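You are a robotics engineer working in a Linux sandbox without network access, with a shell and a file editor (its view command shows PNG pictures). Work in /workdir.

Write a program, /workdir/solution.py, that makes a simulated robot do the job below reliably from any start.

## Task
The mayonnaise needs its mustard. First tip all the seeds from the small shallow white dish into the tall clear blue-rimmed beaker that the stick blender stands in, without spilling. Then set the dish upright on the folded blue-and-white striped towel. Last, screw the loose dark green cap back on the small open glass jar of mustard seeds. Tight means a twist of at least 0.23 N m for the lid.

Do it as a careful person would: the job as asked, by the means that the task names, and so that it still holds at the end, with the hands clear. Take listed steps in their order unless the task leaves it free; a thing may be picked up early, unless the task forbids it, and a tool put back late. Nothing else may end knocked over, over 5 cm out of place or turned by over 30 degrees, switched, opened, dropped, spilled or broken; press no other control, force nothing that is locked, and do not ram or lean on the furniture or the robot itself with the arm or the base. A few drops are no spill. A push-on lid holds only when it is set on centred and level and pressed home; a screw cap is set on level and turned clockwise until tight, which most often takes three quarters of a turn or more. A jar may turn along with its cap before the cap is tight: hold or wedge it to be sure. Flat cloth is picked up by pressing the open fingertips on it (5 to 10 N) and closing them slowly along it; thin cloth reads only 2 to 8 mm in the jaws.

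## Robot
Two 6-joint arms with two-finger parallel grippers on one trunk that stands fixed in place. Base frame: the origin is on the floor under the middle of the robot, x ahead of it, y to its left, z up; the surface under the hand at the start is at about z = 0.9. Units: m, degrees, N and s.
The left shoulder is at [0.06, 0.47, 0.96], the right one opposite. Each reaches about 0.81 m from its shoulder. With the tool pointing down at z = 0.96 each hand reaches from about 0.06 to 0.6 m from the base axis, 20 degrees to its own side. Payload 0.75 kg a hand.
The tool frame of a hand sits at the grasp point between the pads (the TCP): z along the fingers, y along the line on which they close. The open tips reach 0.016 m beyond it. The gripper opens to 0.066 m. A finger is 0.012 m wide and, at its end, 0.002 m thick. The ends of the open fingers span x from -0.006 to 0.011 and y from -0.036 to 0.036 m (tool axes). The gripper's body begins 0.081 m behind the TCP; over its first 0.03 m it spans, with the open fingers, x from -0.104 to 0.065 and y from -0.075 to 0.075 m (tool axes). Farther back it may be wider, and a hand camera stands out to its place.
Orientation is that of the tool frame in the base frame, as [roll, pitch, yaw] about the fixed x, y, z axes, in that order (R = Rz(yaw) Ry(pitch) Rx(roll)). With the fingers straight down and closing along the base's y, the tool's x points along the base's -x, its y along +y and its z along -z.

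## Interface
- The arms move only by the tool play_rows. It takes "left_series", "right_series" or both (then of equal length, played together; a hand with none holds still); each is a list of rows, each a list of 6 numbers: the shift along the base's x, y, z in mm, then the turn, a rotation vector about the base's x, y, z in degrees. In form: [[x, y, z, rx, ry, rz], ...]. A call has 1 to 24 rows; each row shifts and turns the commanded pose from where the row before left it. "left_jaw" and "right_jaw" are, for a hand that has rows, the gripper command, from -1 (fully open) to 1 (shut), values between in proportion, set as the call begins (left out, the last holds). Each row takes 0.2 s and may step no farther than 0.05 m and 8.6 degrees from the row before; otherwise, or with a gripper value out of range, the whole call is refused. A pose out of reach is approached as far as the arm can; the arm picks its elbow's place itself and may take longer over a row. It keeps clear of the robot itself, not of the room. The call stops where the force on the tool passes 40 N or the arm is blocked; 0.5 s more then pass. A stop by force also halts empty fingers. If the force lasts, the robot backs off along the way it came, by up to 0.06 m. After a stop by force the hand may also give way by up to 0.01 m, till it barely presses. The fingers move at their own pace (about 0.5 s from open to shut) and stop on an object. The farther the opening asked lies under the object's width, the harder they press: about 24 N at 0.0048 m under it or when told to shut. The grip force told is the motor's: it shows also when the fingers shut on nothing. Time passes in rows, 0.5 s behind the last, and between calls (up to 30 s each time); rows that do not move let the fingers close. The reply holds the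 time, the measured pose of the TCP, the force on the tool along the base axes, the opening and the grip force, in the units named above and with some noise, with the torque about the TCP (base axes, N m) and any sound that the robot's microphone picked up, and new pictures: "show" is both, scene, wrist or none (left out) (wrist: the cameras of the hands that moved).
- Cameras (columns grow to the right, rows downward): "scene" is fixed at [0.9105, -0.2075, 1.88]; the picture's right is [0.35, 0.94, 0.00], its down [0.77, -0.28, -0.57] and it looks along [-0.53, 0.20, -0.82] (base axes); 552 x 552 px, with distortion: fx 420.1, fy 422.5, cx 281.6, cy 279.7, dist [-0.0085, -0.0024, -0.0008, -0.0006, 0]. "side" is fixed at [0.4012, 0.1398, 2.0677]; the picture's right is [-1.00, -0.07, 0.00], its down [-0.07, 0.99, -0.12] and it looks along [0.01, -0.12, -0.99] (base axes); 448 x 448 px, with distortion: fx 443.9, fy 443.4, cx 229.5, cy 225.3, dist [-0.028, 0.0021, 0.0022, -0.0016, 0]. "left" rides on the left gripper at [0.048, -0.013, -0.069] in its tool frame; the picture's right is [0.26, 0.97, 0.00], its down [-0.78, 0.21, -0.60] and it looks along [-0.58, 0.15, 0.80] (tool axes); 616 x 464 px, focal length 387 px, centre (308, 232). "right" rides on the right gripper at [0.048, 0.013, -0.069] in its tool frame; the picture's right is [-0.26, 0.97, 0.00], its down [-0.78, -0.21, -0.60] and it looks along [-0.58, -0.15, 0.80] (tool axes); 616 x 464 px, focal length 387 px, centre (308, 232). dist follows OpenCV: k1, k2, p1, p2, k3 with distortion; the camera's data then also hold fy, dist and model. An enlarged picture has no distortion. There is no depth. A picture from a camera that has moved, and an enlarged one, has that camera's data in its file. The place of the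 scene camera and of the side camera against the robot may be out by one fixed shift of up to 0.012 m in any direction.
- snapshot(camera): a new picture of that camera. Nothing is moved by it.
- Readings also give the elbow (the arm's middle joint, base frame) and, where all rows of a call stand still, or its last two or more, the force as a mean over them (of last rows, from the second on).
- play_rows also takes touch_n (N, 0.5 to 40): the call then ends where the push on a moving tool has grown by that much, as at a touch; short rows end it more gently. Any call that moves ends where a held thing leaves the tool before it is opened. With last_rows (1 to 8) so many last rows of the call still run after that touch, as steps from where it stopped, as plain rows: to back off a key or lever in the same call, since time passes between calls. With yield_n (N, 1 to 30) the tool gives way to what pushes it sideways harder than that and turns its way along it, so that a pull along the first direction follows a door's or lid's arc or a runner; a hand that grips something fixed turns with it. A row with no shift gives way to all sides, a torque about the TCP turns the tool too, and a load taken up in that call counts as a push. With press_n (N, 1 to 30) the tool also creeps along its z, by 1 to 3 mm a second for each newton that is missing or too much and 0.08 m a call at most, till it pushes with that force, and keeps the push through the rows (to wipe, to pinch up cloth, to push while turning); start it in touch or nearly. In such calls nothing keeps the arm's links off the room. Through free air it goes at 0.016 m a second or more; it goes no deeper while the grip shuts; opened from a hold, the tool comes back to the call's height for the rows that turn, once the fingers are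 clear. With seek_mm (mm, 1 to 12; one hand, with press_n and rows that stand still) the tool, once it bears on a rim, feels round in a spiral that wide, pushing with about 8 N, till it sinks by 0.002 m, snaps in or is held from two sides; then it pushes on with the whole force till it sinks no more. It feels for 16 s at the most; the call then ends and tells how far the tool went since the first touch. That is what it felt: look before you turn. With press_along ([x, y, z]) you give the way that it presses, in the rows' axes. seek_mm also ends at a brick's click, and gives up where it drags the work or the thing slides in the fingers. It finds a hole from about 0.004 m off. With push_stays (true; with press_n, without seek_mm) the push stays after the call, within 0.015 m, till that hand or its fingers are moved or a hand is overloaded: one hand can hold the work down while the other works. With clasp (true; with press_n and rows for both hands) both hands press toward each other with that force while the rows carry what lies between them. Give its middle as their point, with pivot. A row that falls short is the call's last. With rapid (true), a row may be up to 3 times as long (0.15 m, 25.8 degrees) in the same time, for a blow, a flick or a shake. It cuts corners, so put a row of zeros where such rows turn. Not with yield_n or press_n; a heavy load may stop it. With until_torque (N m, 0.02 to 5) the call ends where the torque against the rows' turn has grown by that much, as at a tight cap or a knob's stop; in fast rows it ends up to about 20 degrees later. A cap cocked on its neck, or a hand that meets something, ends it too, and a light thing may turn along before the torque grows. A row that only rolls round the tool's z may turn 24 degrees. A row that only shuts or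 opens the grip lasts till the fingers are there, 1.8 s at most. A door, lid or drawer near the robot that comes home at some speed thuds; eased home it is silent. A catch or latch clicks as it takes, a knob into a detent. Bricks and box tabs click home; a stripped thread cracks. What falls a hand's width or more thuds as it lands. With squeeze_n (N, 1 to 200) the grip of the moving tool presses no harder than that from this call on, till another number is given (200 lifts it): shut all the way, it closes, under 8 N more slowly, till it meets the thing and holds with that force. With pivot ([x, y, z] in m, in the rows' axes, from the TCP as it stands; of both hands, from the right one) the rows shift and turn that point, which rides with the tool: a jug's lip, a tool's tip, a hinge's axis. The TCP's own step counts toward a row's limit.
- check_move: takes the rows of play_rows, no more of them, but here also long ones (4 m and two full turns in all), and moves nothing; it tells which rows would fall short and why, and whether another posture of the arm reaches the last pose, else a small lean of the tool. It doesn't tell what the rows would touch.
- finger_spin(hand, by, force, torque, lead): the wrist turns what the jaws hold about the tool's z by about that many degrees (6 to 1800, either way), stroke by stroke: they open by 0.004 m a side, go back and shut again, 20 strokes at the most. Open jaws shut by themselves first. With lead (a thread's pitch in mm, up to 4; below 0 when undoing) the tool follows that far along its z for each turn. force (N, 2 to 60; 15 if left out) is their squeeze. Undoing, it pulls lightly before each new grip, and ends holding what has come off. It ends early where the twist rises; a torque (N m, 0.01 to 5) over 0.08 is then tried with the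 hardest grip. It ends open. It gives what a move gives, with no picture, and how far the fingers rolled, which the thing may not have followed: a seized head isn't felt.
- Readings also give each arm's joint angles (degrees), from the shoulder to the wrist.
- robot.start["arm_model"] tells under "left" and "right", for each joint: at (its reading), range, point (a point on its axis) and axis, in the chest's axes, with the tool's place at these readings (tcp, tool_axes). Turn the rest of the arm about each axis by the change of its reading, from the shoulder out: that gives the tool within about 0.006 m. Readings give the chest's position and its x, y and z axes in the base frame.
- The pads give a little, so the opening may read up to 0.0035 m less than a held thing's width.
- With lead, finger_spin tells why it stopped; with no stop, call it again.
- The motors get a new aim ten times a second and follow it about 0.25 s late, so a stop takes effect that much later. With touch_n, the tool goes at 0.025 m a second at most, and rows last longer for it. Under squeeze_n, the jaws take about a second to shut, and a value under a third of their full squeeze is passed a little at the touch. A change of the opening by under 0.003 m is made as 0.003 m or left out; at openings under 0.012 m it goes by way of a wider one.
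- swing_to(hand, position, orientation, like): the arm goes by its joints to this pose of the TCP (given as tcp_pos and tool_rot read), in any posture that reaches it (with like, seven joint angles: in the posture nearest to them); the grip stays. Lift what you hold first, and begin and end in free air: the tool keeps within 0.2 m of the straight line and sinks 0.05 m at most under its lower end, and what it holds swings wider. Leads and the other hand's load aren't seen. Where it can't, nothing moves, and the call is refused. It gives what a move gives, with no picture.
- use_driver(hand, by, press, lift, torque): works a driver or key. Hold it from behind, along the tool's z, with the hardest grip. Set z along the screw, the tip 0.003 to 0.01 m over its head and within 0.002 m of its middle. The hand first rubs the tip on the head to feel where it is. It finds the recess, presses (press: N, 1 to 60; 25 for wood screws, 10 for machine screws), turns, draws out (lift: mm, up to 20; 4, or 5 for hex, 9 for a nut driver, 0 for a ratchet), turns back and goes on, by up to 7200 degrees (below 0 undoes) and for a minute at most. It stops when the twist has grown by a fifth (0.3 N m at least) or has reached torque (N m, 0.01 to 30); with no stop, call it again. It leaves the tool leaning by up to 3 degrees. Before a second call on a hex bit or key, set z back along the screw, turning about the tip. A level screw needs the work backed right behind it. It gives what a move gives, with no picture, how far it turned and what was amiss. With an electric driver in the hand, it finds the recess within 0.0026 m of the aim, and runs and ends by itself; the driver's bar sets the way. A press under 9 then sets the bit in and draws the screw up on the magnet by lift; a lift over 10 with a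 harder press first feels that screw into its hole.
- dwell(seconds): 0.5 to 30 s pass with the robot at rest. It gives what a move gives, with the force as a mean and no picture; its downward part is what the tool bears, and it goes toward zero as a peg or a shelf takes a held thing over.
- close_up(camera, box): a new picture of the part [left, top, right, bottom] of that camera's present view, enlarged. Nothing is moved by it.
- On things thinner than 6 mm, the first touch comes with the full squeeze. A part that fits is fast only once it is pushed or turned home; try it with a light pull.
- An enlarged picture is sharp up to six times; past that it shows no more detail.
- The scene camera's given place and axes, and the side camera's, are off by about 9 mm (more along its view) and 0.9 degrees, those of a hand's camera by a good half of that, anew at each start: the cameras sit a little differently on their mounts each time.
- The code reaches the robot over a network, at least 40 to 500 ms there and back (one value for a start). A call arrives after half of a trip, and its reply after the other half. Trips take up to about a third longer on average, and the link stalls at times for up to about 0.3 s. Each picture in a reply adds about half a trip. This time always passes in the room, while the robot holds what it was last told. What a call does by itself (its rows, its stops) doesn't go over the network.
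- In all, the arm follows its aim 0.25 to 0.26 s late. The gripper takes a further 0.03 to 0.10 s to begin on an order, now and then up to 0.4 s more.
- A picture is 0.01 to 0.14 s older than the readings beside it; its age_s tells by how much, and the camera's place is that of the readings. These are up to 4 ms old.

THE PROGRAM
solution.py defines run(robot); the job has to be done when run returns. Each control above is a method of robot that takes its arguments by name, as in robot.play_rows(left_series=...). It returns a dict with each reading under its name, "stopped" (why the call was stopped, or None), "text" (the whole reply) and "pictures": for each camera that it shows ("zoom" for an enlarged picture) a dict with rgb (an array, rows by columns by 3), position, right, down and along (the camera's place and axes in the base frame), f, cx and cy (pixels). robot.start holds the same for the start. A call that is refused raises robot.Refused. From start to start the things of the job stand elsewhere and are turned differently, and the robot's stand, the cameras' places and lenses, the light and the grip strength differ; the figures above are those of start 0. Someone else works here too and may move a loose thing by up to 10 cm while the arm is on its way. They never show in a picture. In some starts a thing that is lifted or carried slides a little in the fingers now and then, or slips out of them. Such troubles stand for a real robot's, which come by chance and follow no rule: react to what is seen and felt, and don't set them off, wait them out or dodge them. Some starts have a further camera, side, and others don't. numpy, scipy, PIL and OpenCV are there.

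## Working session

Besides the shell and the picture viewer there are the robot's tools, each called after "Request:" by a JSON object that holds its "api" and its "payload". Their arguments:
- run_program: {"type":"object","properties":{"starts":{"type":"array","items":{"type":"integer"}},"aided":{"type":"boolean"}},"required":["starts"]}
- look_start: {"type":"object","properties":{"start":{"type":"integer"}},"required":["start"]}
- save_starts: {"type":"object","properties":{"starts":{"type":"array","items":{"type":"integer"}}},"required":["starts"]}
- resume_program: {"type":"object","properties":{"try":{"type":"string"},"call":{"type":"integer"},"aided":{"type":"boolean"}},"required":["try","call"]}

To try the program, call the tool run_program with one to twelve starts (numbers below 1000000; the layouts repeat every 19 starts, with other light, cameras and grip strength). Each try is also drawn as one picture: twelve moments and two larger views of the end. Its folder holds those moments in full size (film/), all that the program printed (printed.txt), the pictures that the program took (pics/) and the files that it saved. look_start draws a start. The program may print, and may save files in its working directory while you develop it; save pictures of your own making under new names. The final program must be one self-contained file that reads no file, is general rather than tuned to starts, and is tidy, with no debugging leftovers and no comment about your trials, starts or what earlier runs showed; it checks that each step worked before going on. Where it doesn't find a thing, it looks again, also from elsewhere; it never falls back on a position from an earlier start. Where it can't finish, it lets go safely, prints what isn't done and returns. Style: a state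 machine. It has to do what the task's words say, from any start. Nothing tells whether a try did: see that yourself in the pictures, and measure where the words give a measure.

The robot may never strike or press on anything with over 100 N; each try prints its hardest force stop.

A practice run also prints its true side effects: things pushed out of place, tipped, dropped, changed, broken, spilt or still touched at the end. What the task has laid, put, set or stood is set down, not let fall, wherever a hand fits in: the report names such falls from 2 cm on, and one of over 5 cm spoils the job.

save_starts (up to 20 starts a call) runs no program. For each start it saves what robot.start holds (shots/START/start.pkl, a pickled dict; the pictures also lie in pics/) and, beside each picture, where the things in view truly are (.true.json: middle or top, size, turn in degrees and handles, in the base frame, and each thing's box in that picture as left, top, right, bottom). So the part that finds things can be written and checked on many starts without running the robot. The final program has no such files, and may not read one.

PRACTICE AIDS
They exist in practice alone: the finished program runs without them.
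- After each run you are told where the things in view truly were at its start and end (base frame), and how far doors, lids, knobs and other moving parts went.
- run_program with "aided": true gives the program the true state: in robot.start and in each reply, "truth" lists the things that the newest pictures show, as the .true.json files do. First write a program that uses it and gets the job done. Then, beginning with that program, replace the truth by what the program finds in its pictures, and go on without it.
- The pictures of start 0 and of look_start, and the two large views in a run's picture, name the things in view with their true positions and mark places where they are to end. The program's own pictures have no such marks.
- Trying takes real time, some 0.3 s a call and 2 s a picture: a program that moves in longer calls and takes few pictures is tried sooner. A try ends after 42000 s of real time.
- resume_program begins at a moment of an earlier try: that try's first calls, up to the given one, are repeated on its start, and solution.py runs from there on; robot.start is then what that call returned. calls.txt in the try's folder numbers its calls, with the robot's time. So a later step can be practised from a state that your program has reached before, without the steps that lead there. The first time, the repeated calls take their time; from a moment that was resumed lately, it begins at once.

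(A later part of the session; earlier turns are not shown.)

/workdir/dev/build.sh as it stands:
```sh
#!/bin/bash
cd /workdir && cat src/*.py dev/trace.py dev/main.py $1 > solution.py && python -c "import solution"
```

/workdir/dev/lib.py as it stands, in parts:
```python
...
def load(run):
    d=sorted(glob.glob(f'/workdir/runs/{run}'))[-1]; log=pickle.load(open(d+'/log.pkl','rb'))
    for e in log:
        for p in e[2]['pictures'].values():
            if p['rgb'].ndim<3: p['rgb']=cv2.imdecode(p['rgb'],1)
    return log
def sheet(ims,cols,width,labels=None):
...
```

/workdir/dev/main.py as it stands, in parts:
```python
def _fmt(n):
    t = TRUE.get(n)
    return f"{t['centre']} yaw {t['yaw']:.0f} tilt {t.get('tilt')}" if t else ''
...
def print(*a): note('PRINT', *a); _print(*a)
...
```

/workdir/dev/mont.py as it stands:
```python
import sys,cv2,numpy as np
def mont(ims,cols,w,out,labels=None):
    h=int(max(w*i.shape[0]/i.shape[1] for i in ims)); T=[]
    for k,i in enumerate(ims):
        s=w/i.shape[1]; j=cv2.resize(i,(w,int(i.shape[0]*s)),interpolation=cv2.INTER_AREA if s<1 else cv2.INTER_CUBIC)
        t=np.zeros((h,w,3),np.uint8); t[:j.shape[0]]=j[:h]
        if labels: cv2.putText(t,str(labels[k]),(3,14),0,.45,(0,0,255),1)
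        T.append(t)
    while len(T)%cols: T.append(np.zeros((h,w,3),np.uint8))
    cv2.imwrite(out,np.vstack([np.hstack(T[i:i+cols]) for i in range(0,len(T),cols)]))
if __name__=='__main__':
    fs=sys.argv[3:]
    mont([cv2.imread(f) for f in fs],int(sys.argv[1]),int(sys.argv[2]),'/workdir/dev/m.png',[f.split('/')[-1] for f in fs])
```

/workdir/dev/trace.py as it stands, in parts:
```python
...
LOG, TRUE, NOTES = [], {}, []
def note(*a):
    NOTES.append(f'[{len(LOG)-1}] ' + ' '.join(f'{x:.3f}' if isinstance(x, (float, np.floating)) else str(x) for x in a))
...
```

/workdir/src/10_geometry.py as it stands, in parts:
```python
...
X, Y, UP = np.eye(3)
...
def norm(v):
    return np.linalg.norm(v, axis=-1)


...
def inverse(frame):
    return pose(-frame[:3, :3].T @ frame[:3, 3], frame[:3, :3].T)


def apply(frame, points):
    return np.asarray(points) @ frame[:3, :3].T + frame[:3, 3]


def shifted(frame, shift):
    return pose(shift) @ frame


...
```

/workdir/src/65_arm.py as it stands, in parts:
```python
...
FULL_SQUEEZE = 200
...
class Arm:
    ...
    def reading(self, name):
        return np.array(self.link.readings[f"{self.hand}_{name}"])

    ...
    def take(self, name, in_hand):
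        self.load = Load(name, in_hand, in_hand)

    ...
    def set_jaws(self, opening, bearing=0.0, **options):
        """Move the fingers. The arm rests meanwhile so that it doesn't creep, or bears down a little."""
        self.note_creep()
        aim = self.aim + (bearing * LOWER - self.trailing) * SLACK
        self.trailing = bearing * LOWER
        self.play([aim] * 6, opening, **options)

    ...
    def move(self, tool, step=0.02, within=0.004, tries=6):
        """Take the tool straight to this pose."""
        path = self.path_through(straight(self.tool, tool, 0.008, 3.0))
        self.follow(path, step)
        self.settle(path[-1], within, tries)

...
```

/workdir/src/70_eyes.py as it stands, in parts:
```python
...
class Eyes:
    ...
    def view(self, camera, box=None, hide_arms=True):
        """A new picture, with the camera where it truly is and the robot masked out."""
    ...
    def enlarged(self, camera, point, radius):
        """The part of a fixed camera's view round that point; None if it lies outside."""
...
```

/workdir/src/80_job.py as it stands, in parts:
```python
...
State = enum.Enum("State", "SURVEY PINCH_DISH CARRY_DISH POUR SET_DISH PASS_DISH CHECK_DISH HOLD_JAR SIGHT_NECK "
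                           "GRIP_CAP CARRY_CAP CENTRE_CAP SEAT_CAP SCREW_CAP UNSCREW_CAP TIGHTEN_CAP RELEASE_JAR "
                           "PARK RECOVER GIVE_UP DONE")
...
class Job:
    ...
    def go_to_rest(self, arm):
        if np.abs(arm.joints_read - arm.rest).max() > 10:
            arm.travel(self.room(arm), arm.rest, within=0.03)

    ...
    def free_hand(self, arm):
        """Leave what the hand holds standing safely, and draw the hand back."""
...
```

```bash
cd /workdir && python - <<'E' 2>&1 | tail -30
import pickle
log=pickle.load(open('runs/024_start46/log.pkl','rb'))
for i in (81,86):
    t=log[i][2]['truth']
    print(type(t), list(t)[:5] if isinstance(t,dict) else len(t))
    tt=t['things'] if isinstance(t,dict) and 'things' in t else t
    print([x for x in tt if 'dish' in x['name'] or 'beaker' in x['name']])
print(log[85][2]['text'][:1500])
E
grep -n "def seed_count" -A22 src/40_finders.py
```

```text
<class 'list'> 14
[{'name': 'dish of mustard seeds', 'centre': [0.425, 0.455, 0.939], 'size': [0.085, 0.083, 0.03], 'yaw': 92.0, 'tilt': 3, 'foot_top_z': [0.921, 0.957]}, {'name': 'blending beaker', 'centre': [0.643, 0.228, 0.977], 'size': [0.118, 0.118, 0.154], 'yaw': -90.0, 'tilt': 0, 'foot_top_z': [0.9, 1.054]}]
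<class 'list'> 15
[{'name': 'dish of mustard seeds', 'centre': [0.573, 0.202, 1.087], 'size': [0.085, 0.083, 0.03], 'yaw': 141.0, 'tilt': 12, 'foot_top_z': [1.064, 1.111]}, {'name': 'blending beaker', 'centre': [0.643, 0.228, 0.977], 'size': [0.118, 0.118, 0.154], 'yaw': -90.0, 'tilt': 0, 'foot_top_z': [0.9, 1.054]}]
clock: 168.7
left_tcp_pos: [0.4823, 0.2841, 1.111]
left_tool_rot: [-156.8, -33.4, -90.7]
left_contact_force: [-11.8, 4.8, -6.6]
left_moment: [-0.03, 0.37, -0.22]
left_width: 0.002
left_grip_force: 33.0
left_joint angles: [13.6, -0.9, 0.0, 90.2, 27.8, 60.8, 102.7]
left_elbow: [0.1131, 0.4569, 1.2611]
right_tcp_pos: [0.3005, -0.4691, 1.1594]
right_tool_rot: [180.0, -0.1, -180.0]
right_contact_force: [0.8, 0.0, 0.3]
right_moment: [-0.01, -0.02, -0.01]
right_width: 0.0661
right_grip_force: 0.0
right_joint angles: [0.2, -19.4, 0.0, 90.6, 0.0, 108.9, 0.2]
right_elbow: [0.017, -0.4701, 1.2632]
left joints allow a turn about the tool's z of: [270.0, -70.0]
chest position: [-0.0, 0.0001, 0.9603]
chest axes: [[1.0, 0.0, 0.0], [0.0, 1.0, 0.0], [0.0, 0.0, 1.0]]
86:def seed_count(view, dish):
87-    """About how many seeds show as dark specks in the dish, away from the fingers' shadows."""
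88-    inside = np.zeros_like(view.free)
89-    floor = view.project(apply(dish, np.vstack([ring(0.022, 0.006), ring(0.03, 0.014)])))
90-    cv2.fillConvexPoly(inside, cv2.convexHull(floor.astype(np.int32)), 1.0)
91-    seed = 0.0017 * view.scale_at(dish[:3, 3])
92-    inside *= cv2.erode(view.free, np.ones((int(8 * seed),) * 2))
93-    grey = blurred(view.grey, 1.0)
94-    without_specks = cv2.morphologyEx(grey, cv2.MORPH_CLOSE, np.ones((int(3.5 * seed),) * 2))
95-    return np.sum((grey < 0.75 * without_specks) * inside) / seed ** 2
96-
97-
98-def colour_share(view, name, frame):
99-    """How much of its telltale patch a thing in this pose shows."""
100-    height, (inner, outer), _ = PATCHES[name]
101-    patch = np.vstack([ring(r, height) for r in np.linspace(inner, outer, 6)[1:-1]])
102-    pixels = view.project(apply(frame, patch))
103-    free = sampled(view.free, pixels)
104-    return np.sum(sampled(telltale(view, name), pixels) * free) / max(free.sum(), 1)
105-
106-
107-def towel_fit(view, guess):
108-    """The square that covers most blue stripes and least bare counter; hidden parts count for nothing."""
```

```bash
cd /workdir && cat > dev/e13.py <<'E'

SQUEEZES = [14, 9, 20, 14, 9, 20, 40, 14, 20, 40, 200, 200]
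_S = [7]
def _close_on(arm, name, frame):
    arm.set_jaws(0, squeeze_n=2)
    arm.set_jaws(arm.width + 0.002, squeeze_n=FULL_SQUEEZE)
    arm.set_jaws(0, squeeze_n=_S[0])
    arm.take(name, inverse(arm.tool) @ frame)
Job.close_on = staticmethod(_close_on)
_pinch = Job.pinch_dish
def _state(arm):
    t = TRUE['dish']
    return apply(inverse(arm.tool_read), np.array(t['centre'])) * 1e3, arm.width * 1e3, float(arm.reading('grip_force')), t.get('tilt')
def _specks(self, place):
    v = self.eyes.enlarged('scene', place, .16)
    g = v.grey; c = cv2.morphologyEx(g, cv2.MORPH_CLOSE, np.ones((9, 9)))
    return cv2.connectedComponents(((g < .62 * c) & (v.free > .5)).astype(np.uint8))[0] - 1
def _bench(self):
    arm = self.left
    for S in [7] + SQUEEZES:
        _S[0] = S
        try:
            for _ in range(3):
                if _pinch(self) is not State.PINCH_DISH: break
            if arm.load is None: break
            if S != 7:
                a = _state(arm); t0 = self.link.readings['clock']; low = shifted(arm.tool, .02 * UP); high = shifted(low, [-.03, 0, .13])
                for leg in range(8):
                    arm.move(low if leg % 2 else high, .012, tries=0); b = _state(arm)
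                    if norm(a[0] - b[0]) > 3.5 or abs(a[1] - b[1]) > 1: break
                note('BENCH', S, f'leg {leg} t {self.link.readings["clock"] - t0:.0f}', 'moved', (b[0] - a[0]).round(), f'w {a[1]:.1f}>{b[1]:.1f} F {a[2]:.0f}>{b[2]:.0f} tilt {a[3]}>{b[3]}')
        except Trouble as e:
            note('BENCH', S, repr(e), _fmt('dish'))
        try:
            self.free_hand(arm); self.go_to_rest(arm)
        except Trouble as e:
            note('BENCH free', repr(e)); break
        note('BENCH    specks', _specks(self, np.array([.43, .44, .9])), _fmt('dish'))
        if TRUE['dish'].get('tilt', 0) > 30: break
    return State.DONE
Job.pinch_dish = _bench
E
dev/build.sh dev/e13.py && echo built
```

```text
built
```

Request:
{"api": "run_program", "payload": {"starts": [46,40,39,16,3,8], "aided": true}}

```text
start 46: the program ran to its end; ended at 999 s after 448 calls; force stops 0; side effects: none; picture: runs/026_start46/film.png
truly, at the start (base frame, m): dish of mustard seeds middle [0.493, 0.084, 0.915], turned 0.0 degrees; blending beaker middle [0.643, 0.228, 0.977], turned -90.0 degrees; folded tea towel middle [0.375, -0.107, 0.908], turned 155.0 degrees; mustard seed jar middle [0.337, 0.128, 0.95], turned 21.0 degrees; lid middle [0.42, 0.2, 0.909], turned -90.0 degrees; double base unit drawer middle [0.478, -0.337, 0.778], slid to 0.0 (shut 0.0, open 0.475); top drawer middle [0.479, 0.315, 0.78], slid to 0.0 (shut 0.0, open 0.475)
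truly, at the end (base frame, m): dish of mustard seeds middle [0.409, 0.46, 0.915], turned 54.0 degrees; blending beaker middle [0.643, 0.228, 0.977], turned -90.0 degrees; folded tea towel middle [0.375, -0.107, 0.908], turned 155.0 degrees; mustard seed jar middle [0.337, 0.128, 0.95], turned 21.0 degrees; lid middle [0.42, 0.2, 0.909], turned -90.0 degrees; double base unit drawer middle [0.478, -0.337, 0.778], slid to 0.0 (shut 0.0, open 0.475); top drawer middle [0.479, 0.315, 0.78], slid to 0.0 (shut 0.0, open 0.475)
truly, parts that move: double base unit drawer slides from 0 (shut) to 475 (open) mm: 0 at the start, 0 to 0 on the way, 0 at the end; top drawer slides from 0 (shut) to 475 (open) mm: 0 at the start, 0 to 0 on the way, 0 at the end; blender turbo key slides from 0 (shut) to 2 (open) mm: -0 at the start, -0 to -0 on the way, -0 at the end; blender on key slides from 0 (shut) to 2 (open) mm: -0 at the start, -0 to -0 on the way, -0 at the end; speed dial turns from 0 (shut) to 160 (open) degrees: 0 at the start, 0 to 0 on the way, 0 at the end; socket switch turns from -9 (shut) to 9 (open) degrees: 9 at the start, 9 to 9 on the way, 9 at the end; second drawer slides from 0 (shut) to 475 (open) mm: 0 at the start, 0 to 0 on the way, 0 at the end; kitchen scale tare button slides from 0 (shut) to 2 (open) mm: -0 at the start, -0 to -0 on the way, -0 at the end
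Not done: tipping all the seeds into the beaker.
Not done: setting the dish on the towel.
Not done: screwing the cap tight.

start 40: the program ran to its end; ended at 721 s after 369 calls; force stops 0; side effects: none; picture: runs/026_start40/film.png
truly, at the start (base frame, m): dish of mustard seeds middle [0.464, 0.113, 0.915], turned -144.0 degrees; blending beaker middle [0.643, 0.278, 0.977], turned -90.0 degrees; folded tea towel middle [0.41, -0.136, 0.908], turned -145.0 degrees; mustard seed jar middle [0.338, 0.052, 0.95], turned 164.0 degrees; lid middle [0.42, 0.25, 0.909], turned -90.0 degrees; top drawer middle [0.479, 0.365, 0.78], slid to 0.0 (shut 0.0, open 0.475); blender turbo key middle [0.695, 0.296, 1.203], slid to -0.0 (shut 0.0, open 0.002); blender shaft middle [0.67, 0.287, 1.0], turned -70.0 degrees; blender on key middle [0.701, 0.298, 1.227], slid to -0.0 (shut 0.0, open 0.002); pestle middle [0.63, -0.62, 0.919], turned -10.0 degrees; stick blender middle [0.719, 0.304, 1.171], turned -70.0 degrees
truly, at the end (base frame, m): dish of mustard seeds middle [0.405, 0.462, 0.915], turned -83.0 degrees; blending beaker middle [0.643, 0.278, 0.977], turned -90.0 degrees; folded tea towel middle [0.41, -0.136, 0.908], turned -145.0 degrees; mustard seed jar middle [0.338, 0.052, 0.95], turned 164.0 degrees; lid middle [0.42, 0.25, 0.909], turned -90.0 degrees; top drawer middle [0.479, 0.365, 0.78], slid to 0.0 (shut 0.0, open 0.475); blender turbo key middle [0.695, 0.296, 1.203], slid to -0.0 (shut 0.0, open 0.002); pestle middle [0.63, -0.62, 0.919], turned -10.0 degrees; blender shaft middle [0.67, 0.287, 1.0], turned -70.0 degrees; blender on key middle [0.701, 0.298, 1.227], slid to -0.0 (shut 0.0, open 0.002); stick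 blender middle [0.719, 0.304, 1.171], turned -70.0 degrees
truly, parts that move: top drawer slides from 0 (shut) to 475 (open) mm: 0 at the start, 0 to 0 on the way, 0 at the end; blender turbo key slides from 0 (shut) to 2 (open) mm: -0 at the start, -0 to -0 on the way, -0 at the end; blender on key slides from 0 (shut) to 2 (open) mm: -0 at the start, -0 to -0 on the way, -0 at the end; speed dial turns from 0 (shut) to 160 (open) degrees: 0 at the start, 0 to 0 on the way, 0 at the end; socket switch turns from -9 (shut) to 9 (open) degrees: 9 at the start, 9 to 9 on the way, 9 at the end; second drawer slides from 0 (shut) to 475 (open) mm: 0 at the start, 0 to 0 on the way, 0 at the end; double base unit drawer slides from 0 (shut) to 475 (open) mm: 0 at the start, 0 to 0 on the way, 0 at the end; third drawer slides from 0 (shut) to 475 (open) mm: 0 at the start, 0 to 0 on the way, 0 at the end
Not done: tipping all the seeds into the beaker.
Not done: setting the dish on the towel.
Not done: screwing the cap tight.

start 39: the program ran to its end; ended at 93 s after 59 calls; force stops 0; side effects: none; picture: runs/026_start39/film.png
truly, at the start (base frame, m): dish of mustard seeds middle [0.455, 0.104, 0.915], turned 178.0 degrees; blending beaker middle [0.643, 0.228, 0.977], turned -90.0 degrees; folded tea towel middle [0.482, -0.12, 0.908], turned -8.0 degrees; mustard seed jar middle [0.288, 0.015, 0.95], turned -153.0 degrees; lid middle [0.42, 0.2, 0.909], turned -90.0 degrees; double base unit drawer middle [0.478, -0.337, 0.778], slid to 0.0 (shut 0.0, open 0.475); top drawer middle [0.479, 0.315, 0.78], slid to 0.0 (shut 0.0, open 0.475)
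truly, at the end (base frame, m): dish of mustard seeds middle [0.427, 0.401, 0.915], turned -151.0 degrees; blending beaker middle [0.643, 0.228, 0.977], turned -90.0 degrees; folded tea towel middle [0.482, -0.12, 0.908], turned -8.0 degrees; mustard seed jar middle [0.288, 0.015, 0.95], turned -153.0 degrees; lid middle [0.42, 0.2, 0.909], turned -90.0 degrees; double base unit drawer middle [0.478, -0.337, 0.778], slid to 0.0 (shut 0.0, open 0.475)
truly, parts that move: double base unit drawer slides from 0 (shut) to 475 (open) mm: 0 at the start, 0 to 0 on the way, 0 at the end; top drawer slides from 0 (shut) to 475 (open) mm: 0 at the start, 0 to 0 on the way, 0 at the end; blender turbo key slides from 0 (shut) to 2 (open) mm: -0 at the start, -0 to -0 on the way, -0 at the end; blender on key slides from 0 (shut) to 2 (open) mm: -0 at the start, -0 to -0 on the way, -0 at the end; speed dial turns from 0 (shut) to 160 (open) degrees: 0 at the start, 0 to 0 on the way, 0 at the end; socket switch turns from -9 (shut) to 9 (open) degrees: 9 at the start, 9 to 9 on the way, 9 at the end; second drawer slides from 0 (shut) to 475 (open) mm: 0 at the start, 0 to 0 on the way, 0 at the end; kitchen scale tare button slides from 0 (shut) to 2 (open) mm: -0 at the start, -0 to -0 on the way, -0 at the end
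CRASH

start 16: the program ran to its end; ended at 934 s after 450 calls; force stops 0; side effects: none; picture: runs/026_start16/film.png
truly, at the start (base frame, m): dish of mustard seeds middle [0.5, 0.07, 0.915], turned -90.0 degrees; blending beaker middle [0.643, 0.228, 0.977], turned -90.0 degrees; folded tea towel middle [0.333, -0.101, 0.908], turned 21.0 degrees; mustard seed jar middle [0.318, 0.101, 0.95], turned 132.0 degrees; lid middle [0.42, 0.2, 0.909], turned -90.0 degrees; double base unit drawer middle [0.478, -0.337, 0.778], slid to 0.0 (shut 0.0, open 0.475); top drawer middle [0.479, 0.315, 0.78], slid to 0.0 (shut 0.0, open 0.475)
truly, at the end (base frame, m): dish of mustard seeds middle [0.411, 0.45, 0.915], turned 16.0 degrees; blending beaker middle [0.643, 0.228, 0.977], turned -90.0 degrees; folded tea towel middle [0.333, -0.101, 0.908], turned 21.0 degrees; mustard seed jar middle [0.318, 0.101, 0.95], turned 132.0 degrees; lid middle [0.42, 0.2, 0.909], turned -90.0 degrees; double base unit drawer middle [0.478, -0.337, 0.778], slid to 0.0 (shut 0.0, open 0.475); top drawer middle [0.479, 0.315, 0.78], slid to 0.0 (shut 0.0, open 0.475)
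truly, parts that move: double base unit drawer slides from 0 (shut) to 475 (open) mm: 0 at the start, 0 to 0 on the way, 0 at the end; top drawer slides from 0 (shut) to 475 (open) mm: 0 at the start, 0 to 0 on the way, 0 at the end; blender turbo key slides from 0 (shut) to 2 (open) mm: -0 at the start, -0 to -0 on the way, -0 at the end; blender on key slides from 0 (shut) to 2 (open) mm: -0 at the start, -0 to -0 on the way, -0 at the end; speed dial turns from 0 (shut) to 160 (open) degrees: 0 at the start, 0 to 0 on the way, 0 at the end; socket switch turns from -9 (shut) to 9 (open) degrees: 9 at the start, 9 to 9 on the way, 9 at the end; second drawer slides from 0 (shut) to 475 (open) mm: 0 at the start, 0 to 0 on the way, 0 at the end; kitchen scale tare button slides from 0 (shut) to 2 (open) mm: -0 at the start, -0 to -0 on the way, -0 at the end
Not done: tipping all the seeds into the beaker.
Not done: setting the dish on the towel.
Not done: screwing the cap tight.

start 3: the program ran to its end; ended at 71 s after 53 calls; force stops 0; side effects: none; picture: runs/026_start3/film.png
truly, at the start (base frame, m): dish of mustard seeds middle [0.478, 0.094, 0.915], turned -9.0 degrees; blending beaker middle [0.643, 0.278, 0.977], turned -90.0 degrees; folded tea towel middle [0.337, -0.087, 0.908], turned 43.0 degrees; mustard seed jar middle [0.334, 0.106, 0.95], turned 172.0 degrees; lid middle [0.42, 0.25, 0.909], turned -90.0 degrees; top drawer middle [0.479, 0.365, 0.78], slid to 0.0 (shut 0.0, open 0.475); blender turbo key middle [0.695, 0.296, 1.203], slid to -0.0 (shut 0.0, open 0.002); blender shaft middle [0.67, 0.287, 1.0], turned -70.0 degrees; blender on key middle [0.701, 0.298, 1.227], slid to -0.0 (shut 0.0, open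 0.002); stick blender middle [0.719, 0.304, 1.171], turned -70.0 degrees; pestle middle [0.63, -0.62, 0.919], turned -10.0 degrees
truly, at the end (base frame, m): dish of mustard seeds middle [0.483, 0.082, 0.915], turned -15.0 degrees; blending beaker middle [0.643, 0.278, 0.977], turned -90.0 degrees; folded tea towel middle [0.337, -0.087, 0.908], turned 43.0 degrees; mustard seed jar middle [0.334, 0.106, 0.95], turned 172.0 degrees; lid middle [0.42, 0.25, 0.909], turned -90.0 degrees; blender turbo key middle [0.695, 0.296, 1.203], slid to -0.0 (shut 0.0, open 0.002); top drawer middle [0.479, 0.365, 0.78], slid to 0.0 (shut 0.0, open 0.475); pestle middle [0.63, -0.62, 0.919], turned -10.0 degrees; blender on key middle [0.701, 0.298, 1.227], slid to -0.0 (shut 0.0, open 0.002); blender shaft middle [0.67, 0.287, 1.0], turned -70.0 degrees; stick blender middle [0.719, 0.304, 1.171], turned -70.0 degrees
truly, parts that move: top drawer slides from 0 (shut) to 475 (open) mm: 0 at the start, 0 to 0 on the way, 0 at the end; blender turbo key slides from 0 (shut) to 2 (open) mm: -0 at the start, -0 to -0 on the way, -0 at the end; blender on key slides from 0 (shut) to 2 (open) mm: -0 at the start, -0 to -0 on the way, -0 at the end; speed dial turns from 0 (shut) to 160 (open) degrees: 0 at the start, 0 to 0 on the way, 0 at the end; socket switch turns from -9 (shut) to 9 (open) degrees: 9 at the start, 9 to 9 on the way, 9 at the end; second drawer slides from 0 (shut) to 475 (open) mm: 0 at the start, 0 to 0 on the way, 0 at the end; double base unit drawer slides from 0 (shut) to 475 (open) mm: 0 at the start, 0 to 0 on the way, 0 at the end
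CRASH

start 8: the program ran to its end; ended at 887 s after 415 calls; force stops 0; side effects: none; picture: runs/026_start8/film.png
truly, at the start (base frame, m): dish of mustard seeds middle [0.493, 0.084, 0.915], turned 0.0 degrees; blending beaker middle [0.643, 0.228, 0.977], turned -90.0 degrees; folded tea towel middle [0.375, -0.107, 0.908], turned 155.0 degrees; mustard seed jar middle [0.337, 0.128, 0.95], turned 21.0 degrees; lid middle [0.42, 0.2, 0.909], turned -90.0 degrees
truly, at the end (base frame, m): dish of mustard seeds middle [0.413, 0.458, 0.915], turned 69.0 degrees; blending beaker middle [0.643, 0.228, 0.977], turned -90.0 degrees; folded tea towel middle [0.375, -0.107, 0.908], turned 155.0 degrees; mustard seed jar middle [0.337, 0.128, 0.95], turned 21.0 degrees; lid middle [0.42, 0.2, 0.909], turned -90.0 degrees
truly, parts that move: blender turbo key slides from 0 (shut) to 2 (open) mm: -0 at the start, -0 to -0 on the way, -0 at the end; blender on key slides from 0 (shut) to 2 (open) mm: -0 at the start, -0 to -0 on the way, -0 at the end; speed dial turns from 0 (shut) to 160 (open) degrees: 0 at the start, 0 to 0 on the way, 0 at the end; socket switch turns from -9 (shut) to 9 (open) degrees: 9 at the start, 9 to 9 on the way, 9 at the end; kitchen scale tare button slides from 0 (shut) to 2 (open) mm: -0 at the start, -0 to -0 on the way, -0 at the end
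Not done: tipping all the seeds into the beaker.
Not done: setting the dish on the towel.
Not done: screwing the cap tight.
```

```bash
cd /workdir && for s in 46 40 39 16 3 8; do echo == $s; grep -a "BENCH" runs/026_start$s/notes.txt | grep -av specks | cut -c1-140; grep -a -A30 Traceback runs/026_start$s/notes.txt | grep -a -B3 "Error" | tail -5; done 2>&1 | head -90
```

```text
== 46
[78] BENCH 14 leg 4 t 20 moved [-4. -1.  4.] w 10.3>8.6 F 13>20 tilt 3>5
[106] BENCH 9 leg 0 t 5 moved [-4. -0.  4.] w 10.1>9.2 F 14>10 tilt 3>6
[140] BENCH 20 leg 7 t 32 moved [0. 0. 0.] w 10.1>10.1 F 19>19 tilt 5>6
[170] BENCH 14 leg 2 t 13 moved [-2. -1.  1.] w 9.9>8.6 F 12>20 tilt 6>5
[204] BENCH 9 leg 7 t 32 moved [ 0.  1. -0.] w 10.3>10.1 F 15>14 tilt 8>8
[240] BENCH 20 leg 7 t 32 moved [1. 0. 4.] w 10.3>9.5 F 19>18 tilt 1>5
[271] BENCH 40 leg 4 t 20 moved [-3. -1.  1.] w 10.6>10.4 F 33>33 tilt 2>2
[302] BENCH 14 leg 3 t 17 moved [ 1.  3. 11.] w 10.4>9.5 F 14>19 tilt 2>17
[333] BENCH 20 leg 3 t 16 moved [-1.  1.  5.] w 10.8>10.3 F 20>17 tilt 1>7
[366] BENCH 40 leg 2 t 13 moved [-1. -2.  4.] w 9.4>7.4 F 33>33 tilt 5>8
[402] BENCH 200 leg 7 t 32 moved [-0. -1.  1.] w 9.4>9.4 F 33>33 tilt 2>3
[434] BENCH 200 leg 2 t 13 moved [-2. -1.  3.] w 10.1>9.5 F 33>33 tilt 4>7
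== 40
[70] BENCH 14 leg 0 t 5 moved [ 5.  3. 10.] w 10.5>9.7 F 15>12 tilt 3>17
[96] BENCH 9 Trouble("the left arm didn't get there: stopped in row 7 (left hand): the held thing left the tool; the commanded pose is now t
[117] BENCH 20 leg 0 t 5 moved [5. 2. 1.] w 10.1>10.1 F 18>18 tilt 10>10
[145] BENCH 14 leg 0 t 5 moved [6. 2. 4.] w 10.5>10.1 F 14>12 tilt 10>14
[172] BENCH 9 leg 0 t 5 moved [4. 2. 1.] w 10.1>10.1 F 10>10 tilt 17>17
[197] BENCH 20 Trouble("the left arm didn't get there: stopped in row 6 (left hand): the held thing left the tool; the commanded pose is now
[218] BENCH 40 leg 0 t 5 moved [5. 2. 0.] w 10.1>10.1 F 33>33 tilt 2>2
[245] BENCH 14 leg 0 t 5 moved [4. 2. 1.] w 10.5>10.5 F 16>17 tilt 2>2
[272] BENCH 20 leg 0 t 5 moved [5. 1. 4.] w 9.7>9.0 F 19>22 tilt 4>10
[301] BENCH 40 leg 0 t 5 moved [4. 2. 0.] w 9.7>9.7 F 33>33 tilt 2>2
[328] BENCH 200 leg 0 t 5 moved [5. 1. 0.] w 9.4>9.4 F 34>33 tilt 5>5
[355] BENCH 200 leg 0 t 5 moved [7. 2. 3.] w 10.1>9.4 F 33>33 tilt 4>7
== 39
  File "solution.py", line 2340, in _specks
    g = v.grey; c = cv2.morphologyEx(g, cv2.MORPH_CLOSE, np.ones((9, 9)))
        ^^^^^^
AttributeError: 'NoneType' object has no attribute 'grey'
== 16
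[72] BENCH 14 Trouble("the left arm didn't get there: stopped in row 6 (left hand): the held thing left the tool; the commanded pose is now 
[101] BENCH 9 leg 7 t 31 moved [-0. -0.  0.] w 10.5>10.3 F 9>8 tilt 1>1
[132] BENCH 20 leg 2 t 12 moved [ 3. -1.  2.] w 10.3>9.7 F 22>22 tilt 6>8
[162] BENCH 14 leg 3 t 16 moved [-0.  1.  4.] w 10.5>10.0 F 13>12 tilt 3>8
[202] BENCH 9 leg 7 t 31 moved [-0.  0.  2.] w 9.5>9.2 F 9>8 tilt 3>5
[237] BENCH 20 leg 6 t 27 moved [ 3. -0.  2.] w 8.9>8.1 F 22>22 tilt 4>6
[273] BENCH 40 leg 6 t 27 moved [ 3. -0.  2.] w 9.2>8.4 F 22>22 tilt 3>5
[305] BENCH 14 leg 3 t 16 moved [-1.  2.  7.] w 10.8>10.0 F 12>12 tilt 2>11
[338] BENCH 20 leg 3 t 16 moved [ 0. -0.  5.] w 9.5>8.4 F 22>22 tilt 1>6
[375] BENCH 40 leg 7 t 31 moved [0. 1. 0.] w 10.0>10.0 F 22>22 tilt 5>6
[405] BENCH 200 leg 0 t 5 moved [ 4. -2.  2.] w 9.7>7.3 F 22>22 tilt 8>7
[433] BENCH 200 leg 0 t 5 moved [-2. 24. 23.] w 10.0>15.7 F 22>22 tilt 7>49
== 3
[46] BENCH 7 Trouble("the left arm didn't get there: stopped in row 7 (left hand): the held thing left the tool; the commanded pose is now t
  File "solution.py", line 2340, in _specks
    g = v.grey; c = cv2.morphologyEx(g, cv2.MORPH_CLOSE, np.ones((9, 9)))
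        ^^^^^^
AttributeError: 'NoneType' object has no attribute 'grey'
== 8
[71] BENCH 14 Trouble("the left arm didn't get there: stopped in row 7 (left hand): the held thing left the tool; the commanded pose is now 
[101] BENCH 9 leg 7 t 32 moved [0. 1. 2.] w 10.2>9.6 F 9>8 tilt 11>13
[135] BENCH 20 leg 6 t 28 moved [-3. -0.  2.] w 10.1>9.8 F 18>16 tilt 2>5
[169] BENCH 14 leg 7 t 32 moved [ 2. -1. -0.] w 8.3>7.0 F 14>18 tilt 15>16
[205] BENCH 9 leg 7 t 32 moved [-1.  0.  1.] w 10.2>10.2 F 11>11 tilt 2>2
[230] BENCH 20 Trouble("the left arm didn't get there: stopped in row 6 (left hand): the held thing left the tool; the commanded pose is now
[255] BENCH 40 leg 4 t 20 moved [-3. -2. -0.] w 9.9>9.9 F 23>24 tilt 2>2
[284] BENCH 14 leg 0 t 5 moved [-4. -1. -0.] w 9.9>9.9 F 13>14 tilt 2>2
[312] BENCH 20 leg 1 t 9 moved [-0.  1.  4.] w 10.9>10.4 F 19>18 tilt 4>9
[347] BENCH 40 leg 7 t 32 moved [1. 0. 3.] w 10.2>9.8 F 23>23 tilt 7>8
[374] BENCH 200 leg 0 t 5 moved [-3.  0.  2.] w 9.9>9.8 F 23>23 tilt 2>4
[400] BENCH 200 Trouble('the fingers hold the dish by its very rim') [0.405, 0.455, 0.935] yaw 67 tilt 12
```

```bash
cd /workdir && grep -a "specks" runs/026_start16/notes.txt | cut -c1-40 | tr '\n' ' '; python - <<'E'
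s=open('dev/e13.py').read()
s=s.replace("SQUEEZES = [14, 9, 20, 14, 9, 20, 40, 14, 20, 40, 200, 200]","SQUEEZES = [13, 19] * 5 + [40] * 5 + [200] * 5")
s=s.replace("""    v = self.eyes.enlarged('scene', place, .16)
""","""    v = self.eyes.view('left')
""").replace("np.ones((9, 9))","np.ones((7, 7))")
a=s.index("                a = _state(arm); t0"); b=s.index("        except Trouble as e:")
s=s[:a]+'''                a = _state(arm); low = shifted(arm.tool, .04 * UP); high = shifted(low, [-.03, 0, .12]); seq.append(f'{a[1]:.1f}/{a[3]}')
                for leg in range(12):
                    arm.move(low if leg % 2 else high, .012, tries=0); b = _state(arm)
                    if abs(a[3] - b[3]) > 2 or abs(a[1] - b[1]) > .5: seq.append(f'L{leg} {b[1]:.1f}/{b[3]}'); a = b
                    if b[3] > 30: break
                note('BENCH', S, *seq)
'''+s[b:]
s=s.replace("        _S[0] = S\n","        _S[0] = S; seq = []\n").replace("note('BENCH', S, repr(e), _fmt('dish'))","note('BENCH', S, *seq, 'OUT' if 'left the tool' in str(e) else repr(e))")
open('dev/e14.py','w').write(s)
E
dev/build.sh dev/e14.py && echo built
```

```text
[57] BENCH    specks 38 [0.423, 0.423, 0 [77] BENCH    specks 39 [0.425, 0.425, 0 [112] BENCH    specks 30 [0.423, 0.464,  [143] BENCH    specks 37 [0.403, 0.462,  [175] BENCH    specks 56 [0.403, 0.461,  [213] BENCH    specks 101 [0.404, 0.46,  [249] BENCH    specks 106 [0.412, 0.454, [284] BENCH    specks 46 [0.405, 0.46, 0 [316] BENCH    specks 37 [0.404, 0.461,  [349] BENCH    specks 39 [0.405, 0.458,  [387] BENCH    specks 36 [0.403, 0.46, 0 [417] BENCH    specks 37 [0.41, 0.455, 0 [447] BENCH    specks 58 [0.411, 0.45, 0 built
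```

Request:
{"api": "run_program", "payload": {"starts": [46,40,39,3], "aided": true}}

```text
start 46: the program ran to its end; ended at 1961 s after 813 calls; force stops 0; side effects: seed dish was dropped, not set down; something was spilt; picture: runs/027_start46/film.png
truly, at the start (base frame, m): dish of mustard seeds middle [0.493, 0.084, 0.915], turned 0.0 degrees; blending beaker middle [0.643, 0.228, 0.977], turned -90.0 degrees; folded tea towel middle [0.375, -0.107, 0.908], turned 155.0 degrees; mustard seed jar middle [0.337, 0.128, 0.95], turned 21.0 degrees; lid middle [0.42, 0.2, 0.909], turned -90.0 degrees; double base unit drawer middle [0.478, -0.337, 0.778], slid to 0.0 (shut 0.0, open 0.475); top drawer middle [0.479, 0.315, 0.78], slid to 0.0 (shut 0.0, open 0.475)
truly, at the end (base frame, m): dish of mustard seeds middle [0.414, 0.459, 0.915], turned 50.0 degrees; blending beaker middle [0.643, 0.228, 0.977], turned -90.0 degrees; folded tea towel middle [0.375, -0.107, 0.908], turned 155.0 degrees; mustard seed jar middle [0.337, 0.128, 0.95], turned 21.0 degrees; lid middle [0.42, 0.2, 0.909], turned -90.0 degrees; double base unit drawer middle [0.478, -0.337, 0.778], slid to 0.0 (shut 0.0, open 0.475)
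truly, parts that move: double base unit drawer slides from 0 (shut) to 475 (open) mm: 0 at the start, 0 to 0 on the way, 0 at the end; top drawer slides from 0 (shut) to 475 (open) mm: 0 at the start, 0 to 0 on the way, 0 at the end; blender turbo key slides from 0 (shut) to 2 (open) mm: -0 at the start, -0 to -0 on the way, -0 at the end; blender on key slides from 0 (shut) to 2 (open) mm: -0 at the start, -0 to -0 on the way, -0 at the end; speed dial turns from 0 (shut) to 160 (open) degrees: 0 at the start, 0 to 0 on the way, 0 at the end; socket switch turns from -9 (shut) to 9 (open) degrees: 9 at the start, 9 to 9 on the way, 9 at the end; second drawer slides from 0 (shut) to 475 (open) mm: 0 at the start, 0 to 0 on the way, 0 at the end; kitchen scale tare button slides from 0 (shut) to 2 (open) mm: -0 at the start, -0 to -0 on the way, -0 at the end
Not done: tipping all the seeds into the beaker.
Not done: setting the dish on the towel.
Not done: screwing the cap tight.

start 40: the program ran to its end; ended at 142 s after 80 calls; force stops 0; side effects: none; picture: runs/027_start40/film.png
truly, at the start (base frame, m): dish of mustard seeds middle [0.464, 0.113, 0.915], turned -144.0 degrees; blending beaker middle [0.643, 0.278, 0.977], turned -90.0 degrees; folded tea towel middle [0.41, -0.136, 0.908], turned -145.0 degrees; mustard seed jar middle [0.338, 0.052, 0.95], turned 164.0 degrees; lid middle [0.42, 0.25, 0.909], turned -90.0 degrees; top drawer middle [0.479, 0.365, 0.78], slid to 0.0 (shut 0.0, open 0.475); blender turbo key middle [0.695, 0.296, 1.203], slid to -0.0 (shut 0.0, open 0.002); blender shaft middle [0.67, 0.287, 1.0], turned -70.0 degrees; blender on key middle [0.701, 0.298, 1.227], slid to -0.0 (shut 0.0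, open 0.002); pestle middle [0.63, -0.62, 0.919], turned -10.0 degrees; stick blender middle [0.719, 0.304, 1.171], turned -70.0 degrees
truly, at the end (base frame, m): dish of mustard seeds middle [0.432, 0.447, 0.915], turned -95.0 degrees; blending beaker middle [0.643, 0.278, 0.977], turned -90.0 degrees; folded tea towel middle [0.41, -0.136, 0.908], turned -145.0 degrees; mustard seed jar middle [0.338, 0.052, 0.95], turned 164.0 degrees; top drawer middle [0.479, 0.365, 0.78], slid to 0.0 (shut 0.0, open 0.475); lid middle [0.42, 0.25, 0.909], turned -90.0 degrees; second drawer middle [0.479, 0.365, 0.636], slid to 0.0 (shut 0.0, open 0.475); blender shaft middle [0.67, 0.287, 1.0], turned -70.0 degrees; stick blender middle [0.719, 0.304, 1.171], turned -70.0 degrees; blender cord middle [0.809, 0.381, 0.957]; blender turbo key middle [0.695, 0.296, 1.203], slid to -0.0 (shut 0.0, open 0.002); pestle middle [0.63, -0.62, 0.919], turned -10.0 degrees; blender plug middle [0.82, 0.61, 0.952], turned -90.0 degrees
truly, parts that move: top drawer slides from 0 (shut) to 475 (open) mm: 0 at the start, 0 to 0 on the way, 0 at the end; blender turbo key slides from 0 (shut) to 2 (open) mm: -0 at the start, -0 to -0 on the way, -0 at the end; blender on key slides from 0 (shut) to 2 (open) mm: -0 at the start, -0 to -0 on the way, -0 at the end; speed dial turns from 0 (shut) to 160 (open) degrees: 0 at the start, 0 to 0 on the way, 0 at the end; socket switch turns from -9 (shut) to 9 (open) degrees: 9 at the start, 9 to 9 on the way, 9 at the end; second drawer slides from 0 (shut) to 475 (open) mm: 0 at the start, 0 to 0 on the way, 0 at the end; double base unit drawer slides from 0 (shut) to 475 (open) mm: 0 at the start, 0 to 0 on the way, 0 at the end; third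 drawer slides from 0 (shut) to 475 (open) mm: 0 at the start, 0 to 0 on the way, 0 at the end
Not done: tipping all the seeds into the beaker.
Not done: setting the dish on the towel.
Not done: screwing the cap tight.

start 39: the program ran to its end; ended at 1088 s after 487 calls; force stops 0; side effects: seed dish is still touched; picture: runs/027_start39/film.png
truly, at the start (base frame, m): dish of mustard seeds middle [0.455, 0.104, 0.915], turned 178.0 degrees; blending beaker middle [0.643, 0.228, 0.977], turned -90.0 degrees; folded tea towel middle [0.482, -0.12, 0.908], turned -8.0 degrees; mustard seed jar middle [0.288, 0.015, 0.95], turned -153.0 degrees; lid middle [0.42, 0.2, 0.909], turned -90.0 degrees; double base unit drawer middle [0.478, -0.337, 0.778], slid to 0.0 (shut 0.0, open 0.475); top drawer middle [0.479, 0.315, 0.78], slid to 0.0 (shut 0.0, open 0.475)
truly, at the end (base frame, m): dish of mustard seeds middle [0.421, 0.449, 0.921], turned -134.0 degrees; blending beaker middle [0.643, 0.228, 0.977], turned -90.0 degrees; folded tea towel middle [0.482, -0.12, 0.908], turned -8.0 degrees; mustard seed jar middle [0.288, 0.015, 0.95], turned -153.0 degrees; top drawer middle [0.479, 0.315, 0.78], slid to 0.0 (shut 0.0, open 0.475); lid middle [0.42, 0.2, 0.909], turned -90.0 degrees; second drawer middle [0.479, 0.315, 0.636], slid to 0.0 (shut 0.0, open 0.475); kitchen scale tare button middle [0.684, 0.705, 0.919], slid to -0.0 (shut 0.0, open 0.002); blender shaft middle [0.67, 0.237, 1.0], turned -70.0 degrees; double base unit drawer middle [0.478, -0.337, 0.778], slid to 0.0 (shut 0.0, open 0.475); blender plug middle [0.82, 0.56, 0.952], turned -90.0 degrees
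truly, parts that move: double base unit drawer slides from 0 (shut) to 475 (open) mm: 0 at the start, 0 to 0 on the way, 0 at the end; top drawer slides from 0 (shut) to 475 (open) mm: 0 at the start, 0 to 0 on the way, 0 at the end; blender turbo key slides from 0 (shut) to 2 (open) mm: -0 at the start, -0 to -0 on the way, -0 at the end; blender on key slides from 0 (shut) to 2 (open) mm: -0 at the start, -0 to -0 on the way, -0 at the end; speed dial turns from 0 (shut) to 160 (open) degrees: 0 at the start, 0 to 0 on the way, 0 at the end; socket switch turns from -9 (shut) to 9 (open) degrees: 9 at the start, 9 to 9 on the way, 9 at the end; second drawer slides from 0 (shut) to 475 (open) mm: 0 at the start, 0 to 0 on the way, 0 at the end; kitchen scale tare button slides from 0 (shut) to 2 (open) mm: -0 at the start, -0 to -0 on the way, -0 at the end
Not done: tipping all the seeds into the beaker.
Not done: setting the dish on the towel.
Not done: screwing the cap tight.

start 3: the program ran to its end; ended at 1813 s after 852 calls; force stops 0; side effects: something was spilt; picture: runs/027_start3/film.png
truly, at the start (base frame, m): dish of mustard seeds middle [0.478, 0.094, 0.915], turned -9.0 degrees; blending beaker middle [0.643, 0.278, 0.977], turned -90.0 degrees; folded tea towel middle [0.337, -0.087, 0.908], turned 43.0 degrees; mustard seed jar middle [0.334, 0.106, 0.95], turned 172.0 degrees; lid middle [0.42, 0.25, 0.909], turned -90.0 degrees; top drawer middle [0.479, 0.365, 0.78], slid to 0.0 (shut 0.0, open 0.475); blender turbo key middle [0.695, 0.296, 1.203], slid to -0.0 (shut 0.0, open 0.002); blender shaft middle [0.67, 0.287, 1.0], turned -70.0 degrees; blender on key middle [0.701, 0.298, 1.227], slid to -0.0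 (shut 0.0, open 0.002); stick blender middle [0.719, 0.304, 1.171], turned -70.0 degrees; pestle middle [0.63, -0.62, 0.919], turned -10.0 degrees
truly, at the end (base frame, m): dish of mustard seeds middle [0.403, 0.461, 0.915], turned 67.0 degrees; blending beaker middle [0.643, 0.278, 0.977], turned -90.0 degrees; folded tea towel middle [0.337, -0.087, 0.908], turned 43.0 degrees; mustard seed jar middle [0.334, 0.106, 0.95], turned 172.0 degrees; lid middle [0.42, 0.25, 0.909], turned -90.0 degrees; top drawer middle [0.479, 0.365, 0.78], slid to 0.0 (shut 0.0, open 0.475); pestle middle [0.63, -0.62, 0.919], turned -10.0 degrees; blender turbo key middle [0.695, 0.296, 1.203], slid to -0.0 (shut 0.0, open 0.002)
truly, parts that move: top drawer slides from 0 (shut) to 475 (open) mm: 0 at the start, 0 to 0 on the way, 0 at the end; blender turbo key slides from 0 (shut) to 2 (open) mm: -0 at the start, -0 to -0 on the way, -0 at the end; blender on key slides from 0 (shut) to 2 (open) mm: -0 at the start, -0 to -0 on the way, -0 at the end; speed dial turns from 0 (shut) to 160 (open) degrees: 0 at the start, 0 to 0 on the way, 0 at the end; socket switch turns from -9 (shut) to 9 (open) degrees: 9 at the start, 9 to 9 on the way, 9 at the end; second drawer slides from 0 (shut) to 475 (open) mm: 0 at the start, 0 to 0 on the way, 0 at the end; double base unit drawer slides from 0 (shut) to 475 (open) mm: 0 at the start, 0 to 0 on the way, 0 at the end; third drawer slides from 0 (shut) to 475 (open) mm: 0 at the start, 0 to 0 on the way, 0 at the end
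Not done: tipping all the seeds into the beaker.
Not done: setting the dish on the towel.
Not done: screwing the cap tight.
```

```bash
cd /workdir; for s in 46 40 39 3; do echo == $s; grep -a "BENCH" runs/027_start$s/notes.txt | sed 's/BENCH //' | awk '/specks/{printf "  #%s\n",$3; next}{printf "%s",substr($0,1,130)}'; echo; done 2>&1 | head -90; tail -22 runs/027_start40/notes.txt | cut -c1-140 | head -14
```

```text
== 46
  #63
[85] 13 10.6/3 L1 10.4/6 L4 10.3/9 L7 10.1/13 L11 9.2/11  #71
[125] 19 10.1/3 L0 7.0/17 L3 2.2/18 L9 2.2/15 L10 2.0/11  #61
[165] 13 9.9/2  #72
[206] 19 9.7/2 L5 8.3/6  #79
[244] 13 10.1/3 L7 8.8/5  #61
[282] 19 9.7/5 L4 9.2/8 L6 8.3/11  #68
[321] 13 9.4/2 L3 8.6/5  #66
[361] 19 9.7/3 L1 8.3/5 L2 7.6/6  #73
[391] 13 9.4/3 OUT  #73
[418] 19 Trouble('the fingers hold the dish by its very rim')  #69
[458] 40 10.3/1 L3 9.5/4  #94
[496] 40 9.7/6 L5 9.5/9 L6 8.3/14 L7 7.7/16  #83
[526] 40 10.3/3 OUT  #94
[565] 40 9.5/8 L6 8.5/9  #99
[605] 40 9.5/6 L5 9.0/9  #99
[643] 200 10.1/5 L1 9.5/7 L4 8.6/9 L5 7.2/12  #112
[682] 200 9.4/2 L5 8.3/6  #99
[721] 200 9.5/3 L9 9.4/6  #104
[761] 200 9.7/3 L9 9.0/7  #92
[799] 200 9.5/3 L2 8.1/2  #96

== 40
  #13
[70] 13 10.5/2 L0 16.4/49[77] free Trouble("the left arm didn't get there: stopped in row 9 (left hand): the held thing left the tool; the commanded pose i
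== 39
  #32
[88] 13 10.9/4 L0 10.9/8 L10 10.5/12  #43
[129] 19 9.9/2  #39
[167] 13 9.9/1 L11 9.0/3  #33
[208] 19 10.2/2 L3 9.6/5 L11 9.0/11  #48
[248] 13 10.2/2  #38
[288] 19 10.2/5 L6 9.6/6  #44
[327] 13 9.9/4 L0 8.7/7  #31
[365] 19 8.4/8 L8 7.4/11  #33
[404] 13 9.9/3  #34
[444] 19 9.3/3 L0 8.4/3 L3 7.7/5  #40
[476] 40 9.9/8 L0 14.6/44[484] free Trouble("the left arm didn't get there: stopped in row 10 (left hand): the held thing left the tool; the commanded pose
== 3
  #263
[91] 13 9.4/12 L3 7.2/13 L5 3.1/15  #213
[135] 19 9.8/2 L0 7.9/14 L8 7.2/15 L9 2.4/16  #179
[177] 13 10.6/5 L0 10.1/11 L2 9.1/11 L8 8.4/13  #127
[206] 19 10.6/8 L0 14.9/43  #205
[246] 13 10.1/2 L1 9.6/5 L6 9.4/8  #195
[285] 19 9.6/2 L0 7.2/16 L9 2.2/15  #117
[316] 13 10.1/11 L0 14.9/45  #183
[360] 19 10.1/5 L4 8.9/6  #177
[400] 13 10.6/5 L2 9.8/8 L3 9.1/6  #193
[441] 19 10.6/2  #175
[481] 40 10.3/2 L9 9.6/3 L10 9.1/6  #194
[522] 40 9.4/2 L4 8.9/7  #195
[562] 40 9.8/2 L9 9.4/7 L10 9.1/10  #176
[590] 40 9.6/2 L0 14.4/43  #219
[632] 40 9.6/2 L8 9.4/6  #254
[670] 200 9.8/3 L7 9.1/5  #241
[715] 200 9.6/6 L2 8.6/12 L5 8.2/16 L7 7.7/18  #256
[756] 200 9.8/2 L5 9.4/7 L7 8.9/12 L10 8.4/18  #244
[795] 200 9.8/2 L8 9.4/7  #265
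[837] 200 9.6/2 L9 8.6/10  #245

[46] held dish m0.88 s0.31 w10.1 F16 depth 19.7 [0.429 0.419 0.963] tilt 0 | [0.428, 0.422, 0.961] yaw -102 tilt 2
[54] BENCH    specks 13 [0.429, 0.423, 0.915] yaw -103 tilt 0
[54] ===== PINCH_DISH t 86.200
[57] see dish left m0.96 s1.00 c0.99 [ 1.6 -1.4] chi 0
[59] see dish left m0.98 s0.81 c0.97 [ 2.4 -2.5] chi 5
[60] line up dish
[62] see dish left m0.98 s0.70 c0.98 [ 2.7 -3. ] chi 1
[69] held dish m0.90 s0.32 w10.5 F15 depth 18.9 [0.425 0.427 0.941] tilt 2 | [0.423, 0.431, 0.941] yaw -97 tilt 2
[70] BENCH 13 10.5/2 L0 16.4/49
[72] held dish m0.83 s0.74 w16.4 F12 depth 11.8 [0.378 0.426 1.073] tilt 49 | [0.375, 0.43, 1.07] yaw -111 tilt 49
[74] held dish m0.86 s0.73 w16.4 F12 depth 11.7 [0.394 0.458 0.971] tilt 48 | [0.391, 0.461, 0.968] yaw -101 tilt 49
[77] STOPPED play_rows stopped in row 9 (left hand): the held thing left the tool; the commanded pose is now the measured one
[77] BENCH free Trouble("the left arm didn't get there: stopped in row 9 (left hand): the held thing left the tool; the commanded pose is no
[77] PRINT Not done: tipping all the seeds into the beaker.
```

```bash
cd /workdir && cat > dev/t80.py <<'E'
exec(open('/workdir/dev/lib.py').read())
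import re
ims=[];lab=[]
for run in sys.argv[1:]:
    log=pickle.load(open(f'/workdir/runs/{run}/log.pkl','rb'))
    for l in open(f'/workdir/runs/{run}/notes.txt'):
        m=re.match(r'\[(\d+)\] BENCH +specks',l)
        if m:
            i=int(m[1]); ims.append(cv2.imdecode(log[i][2]['pictures']['left']['rgb'],1)[:260,120:520]); lab.append(f'{run[-2:]} {i}')
sheet(ims,6,320,lab)
E
python dev/t80.py 027_start46 027_start3
```

```text
(no output)
```

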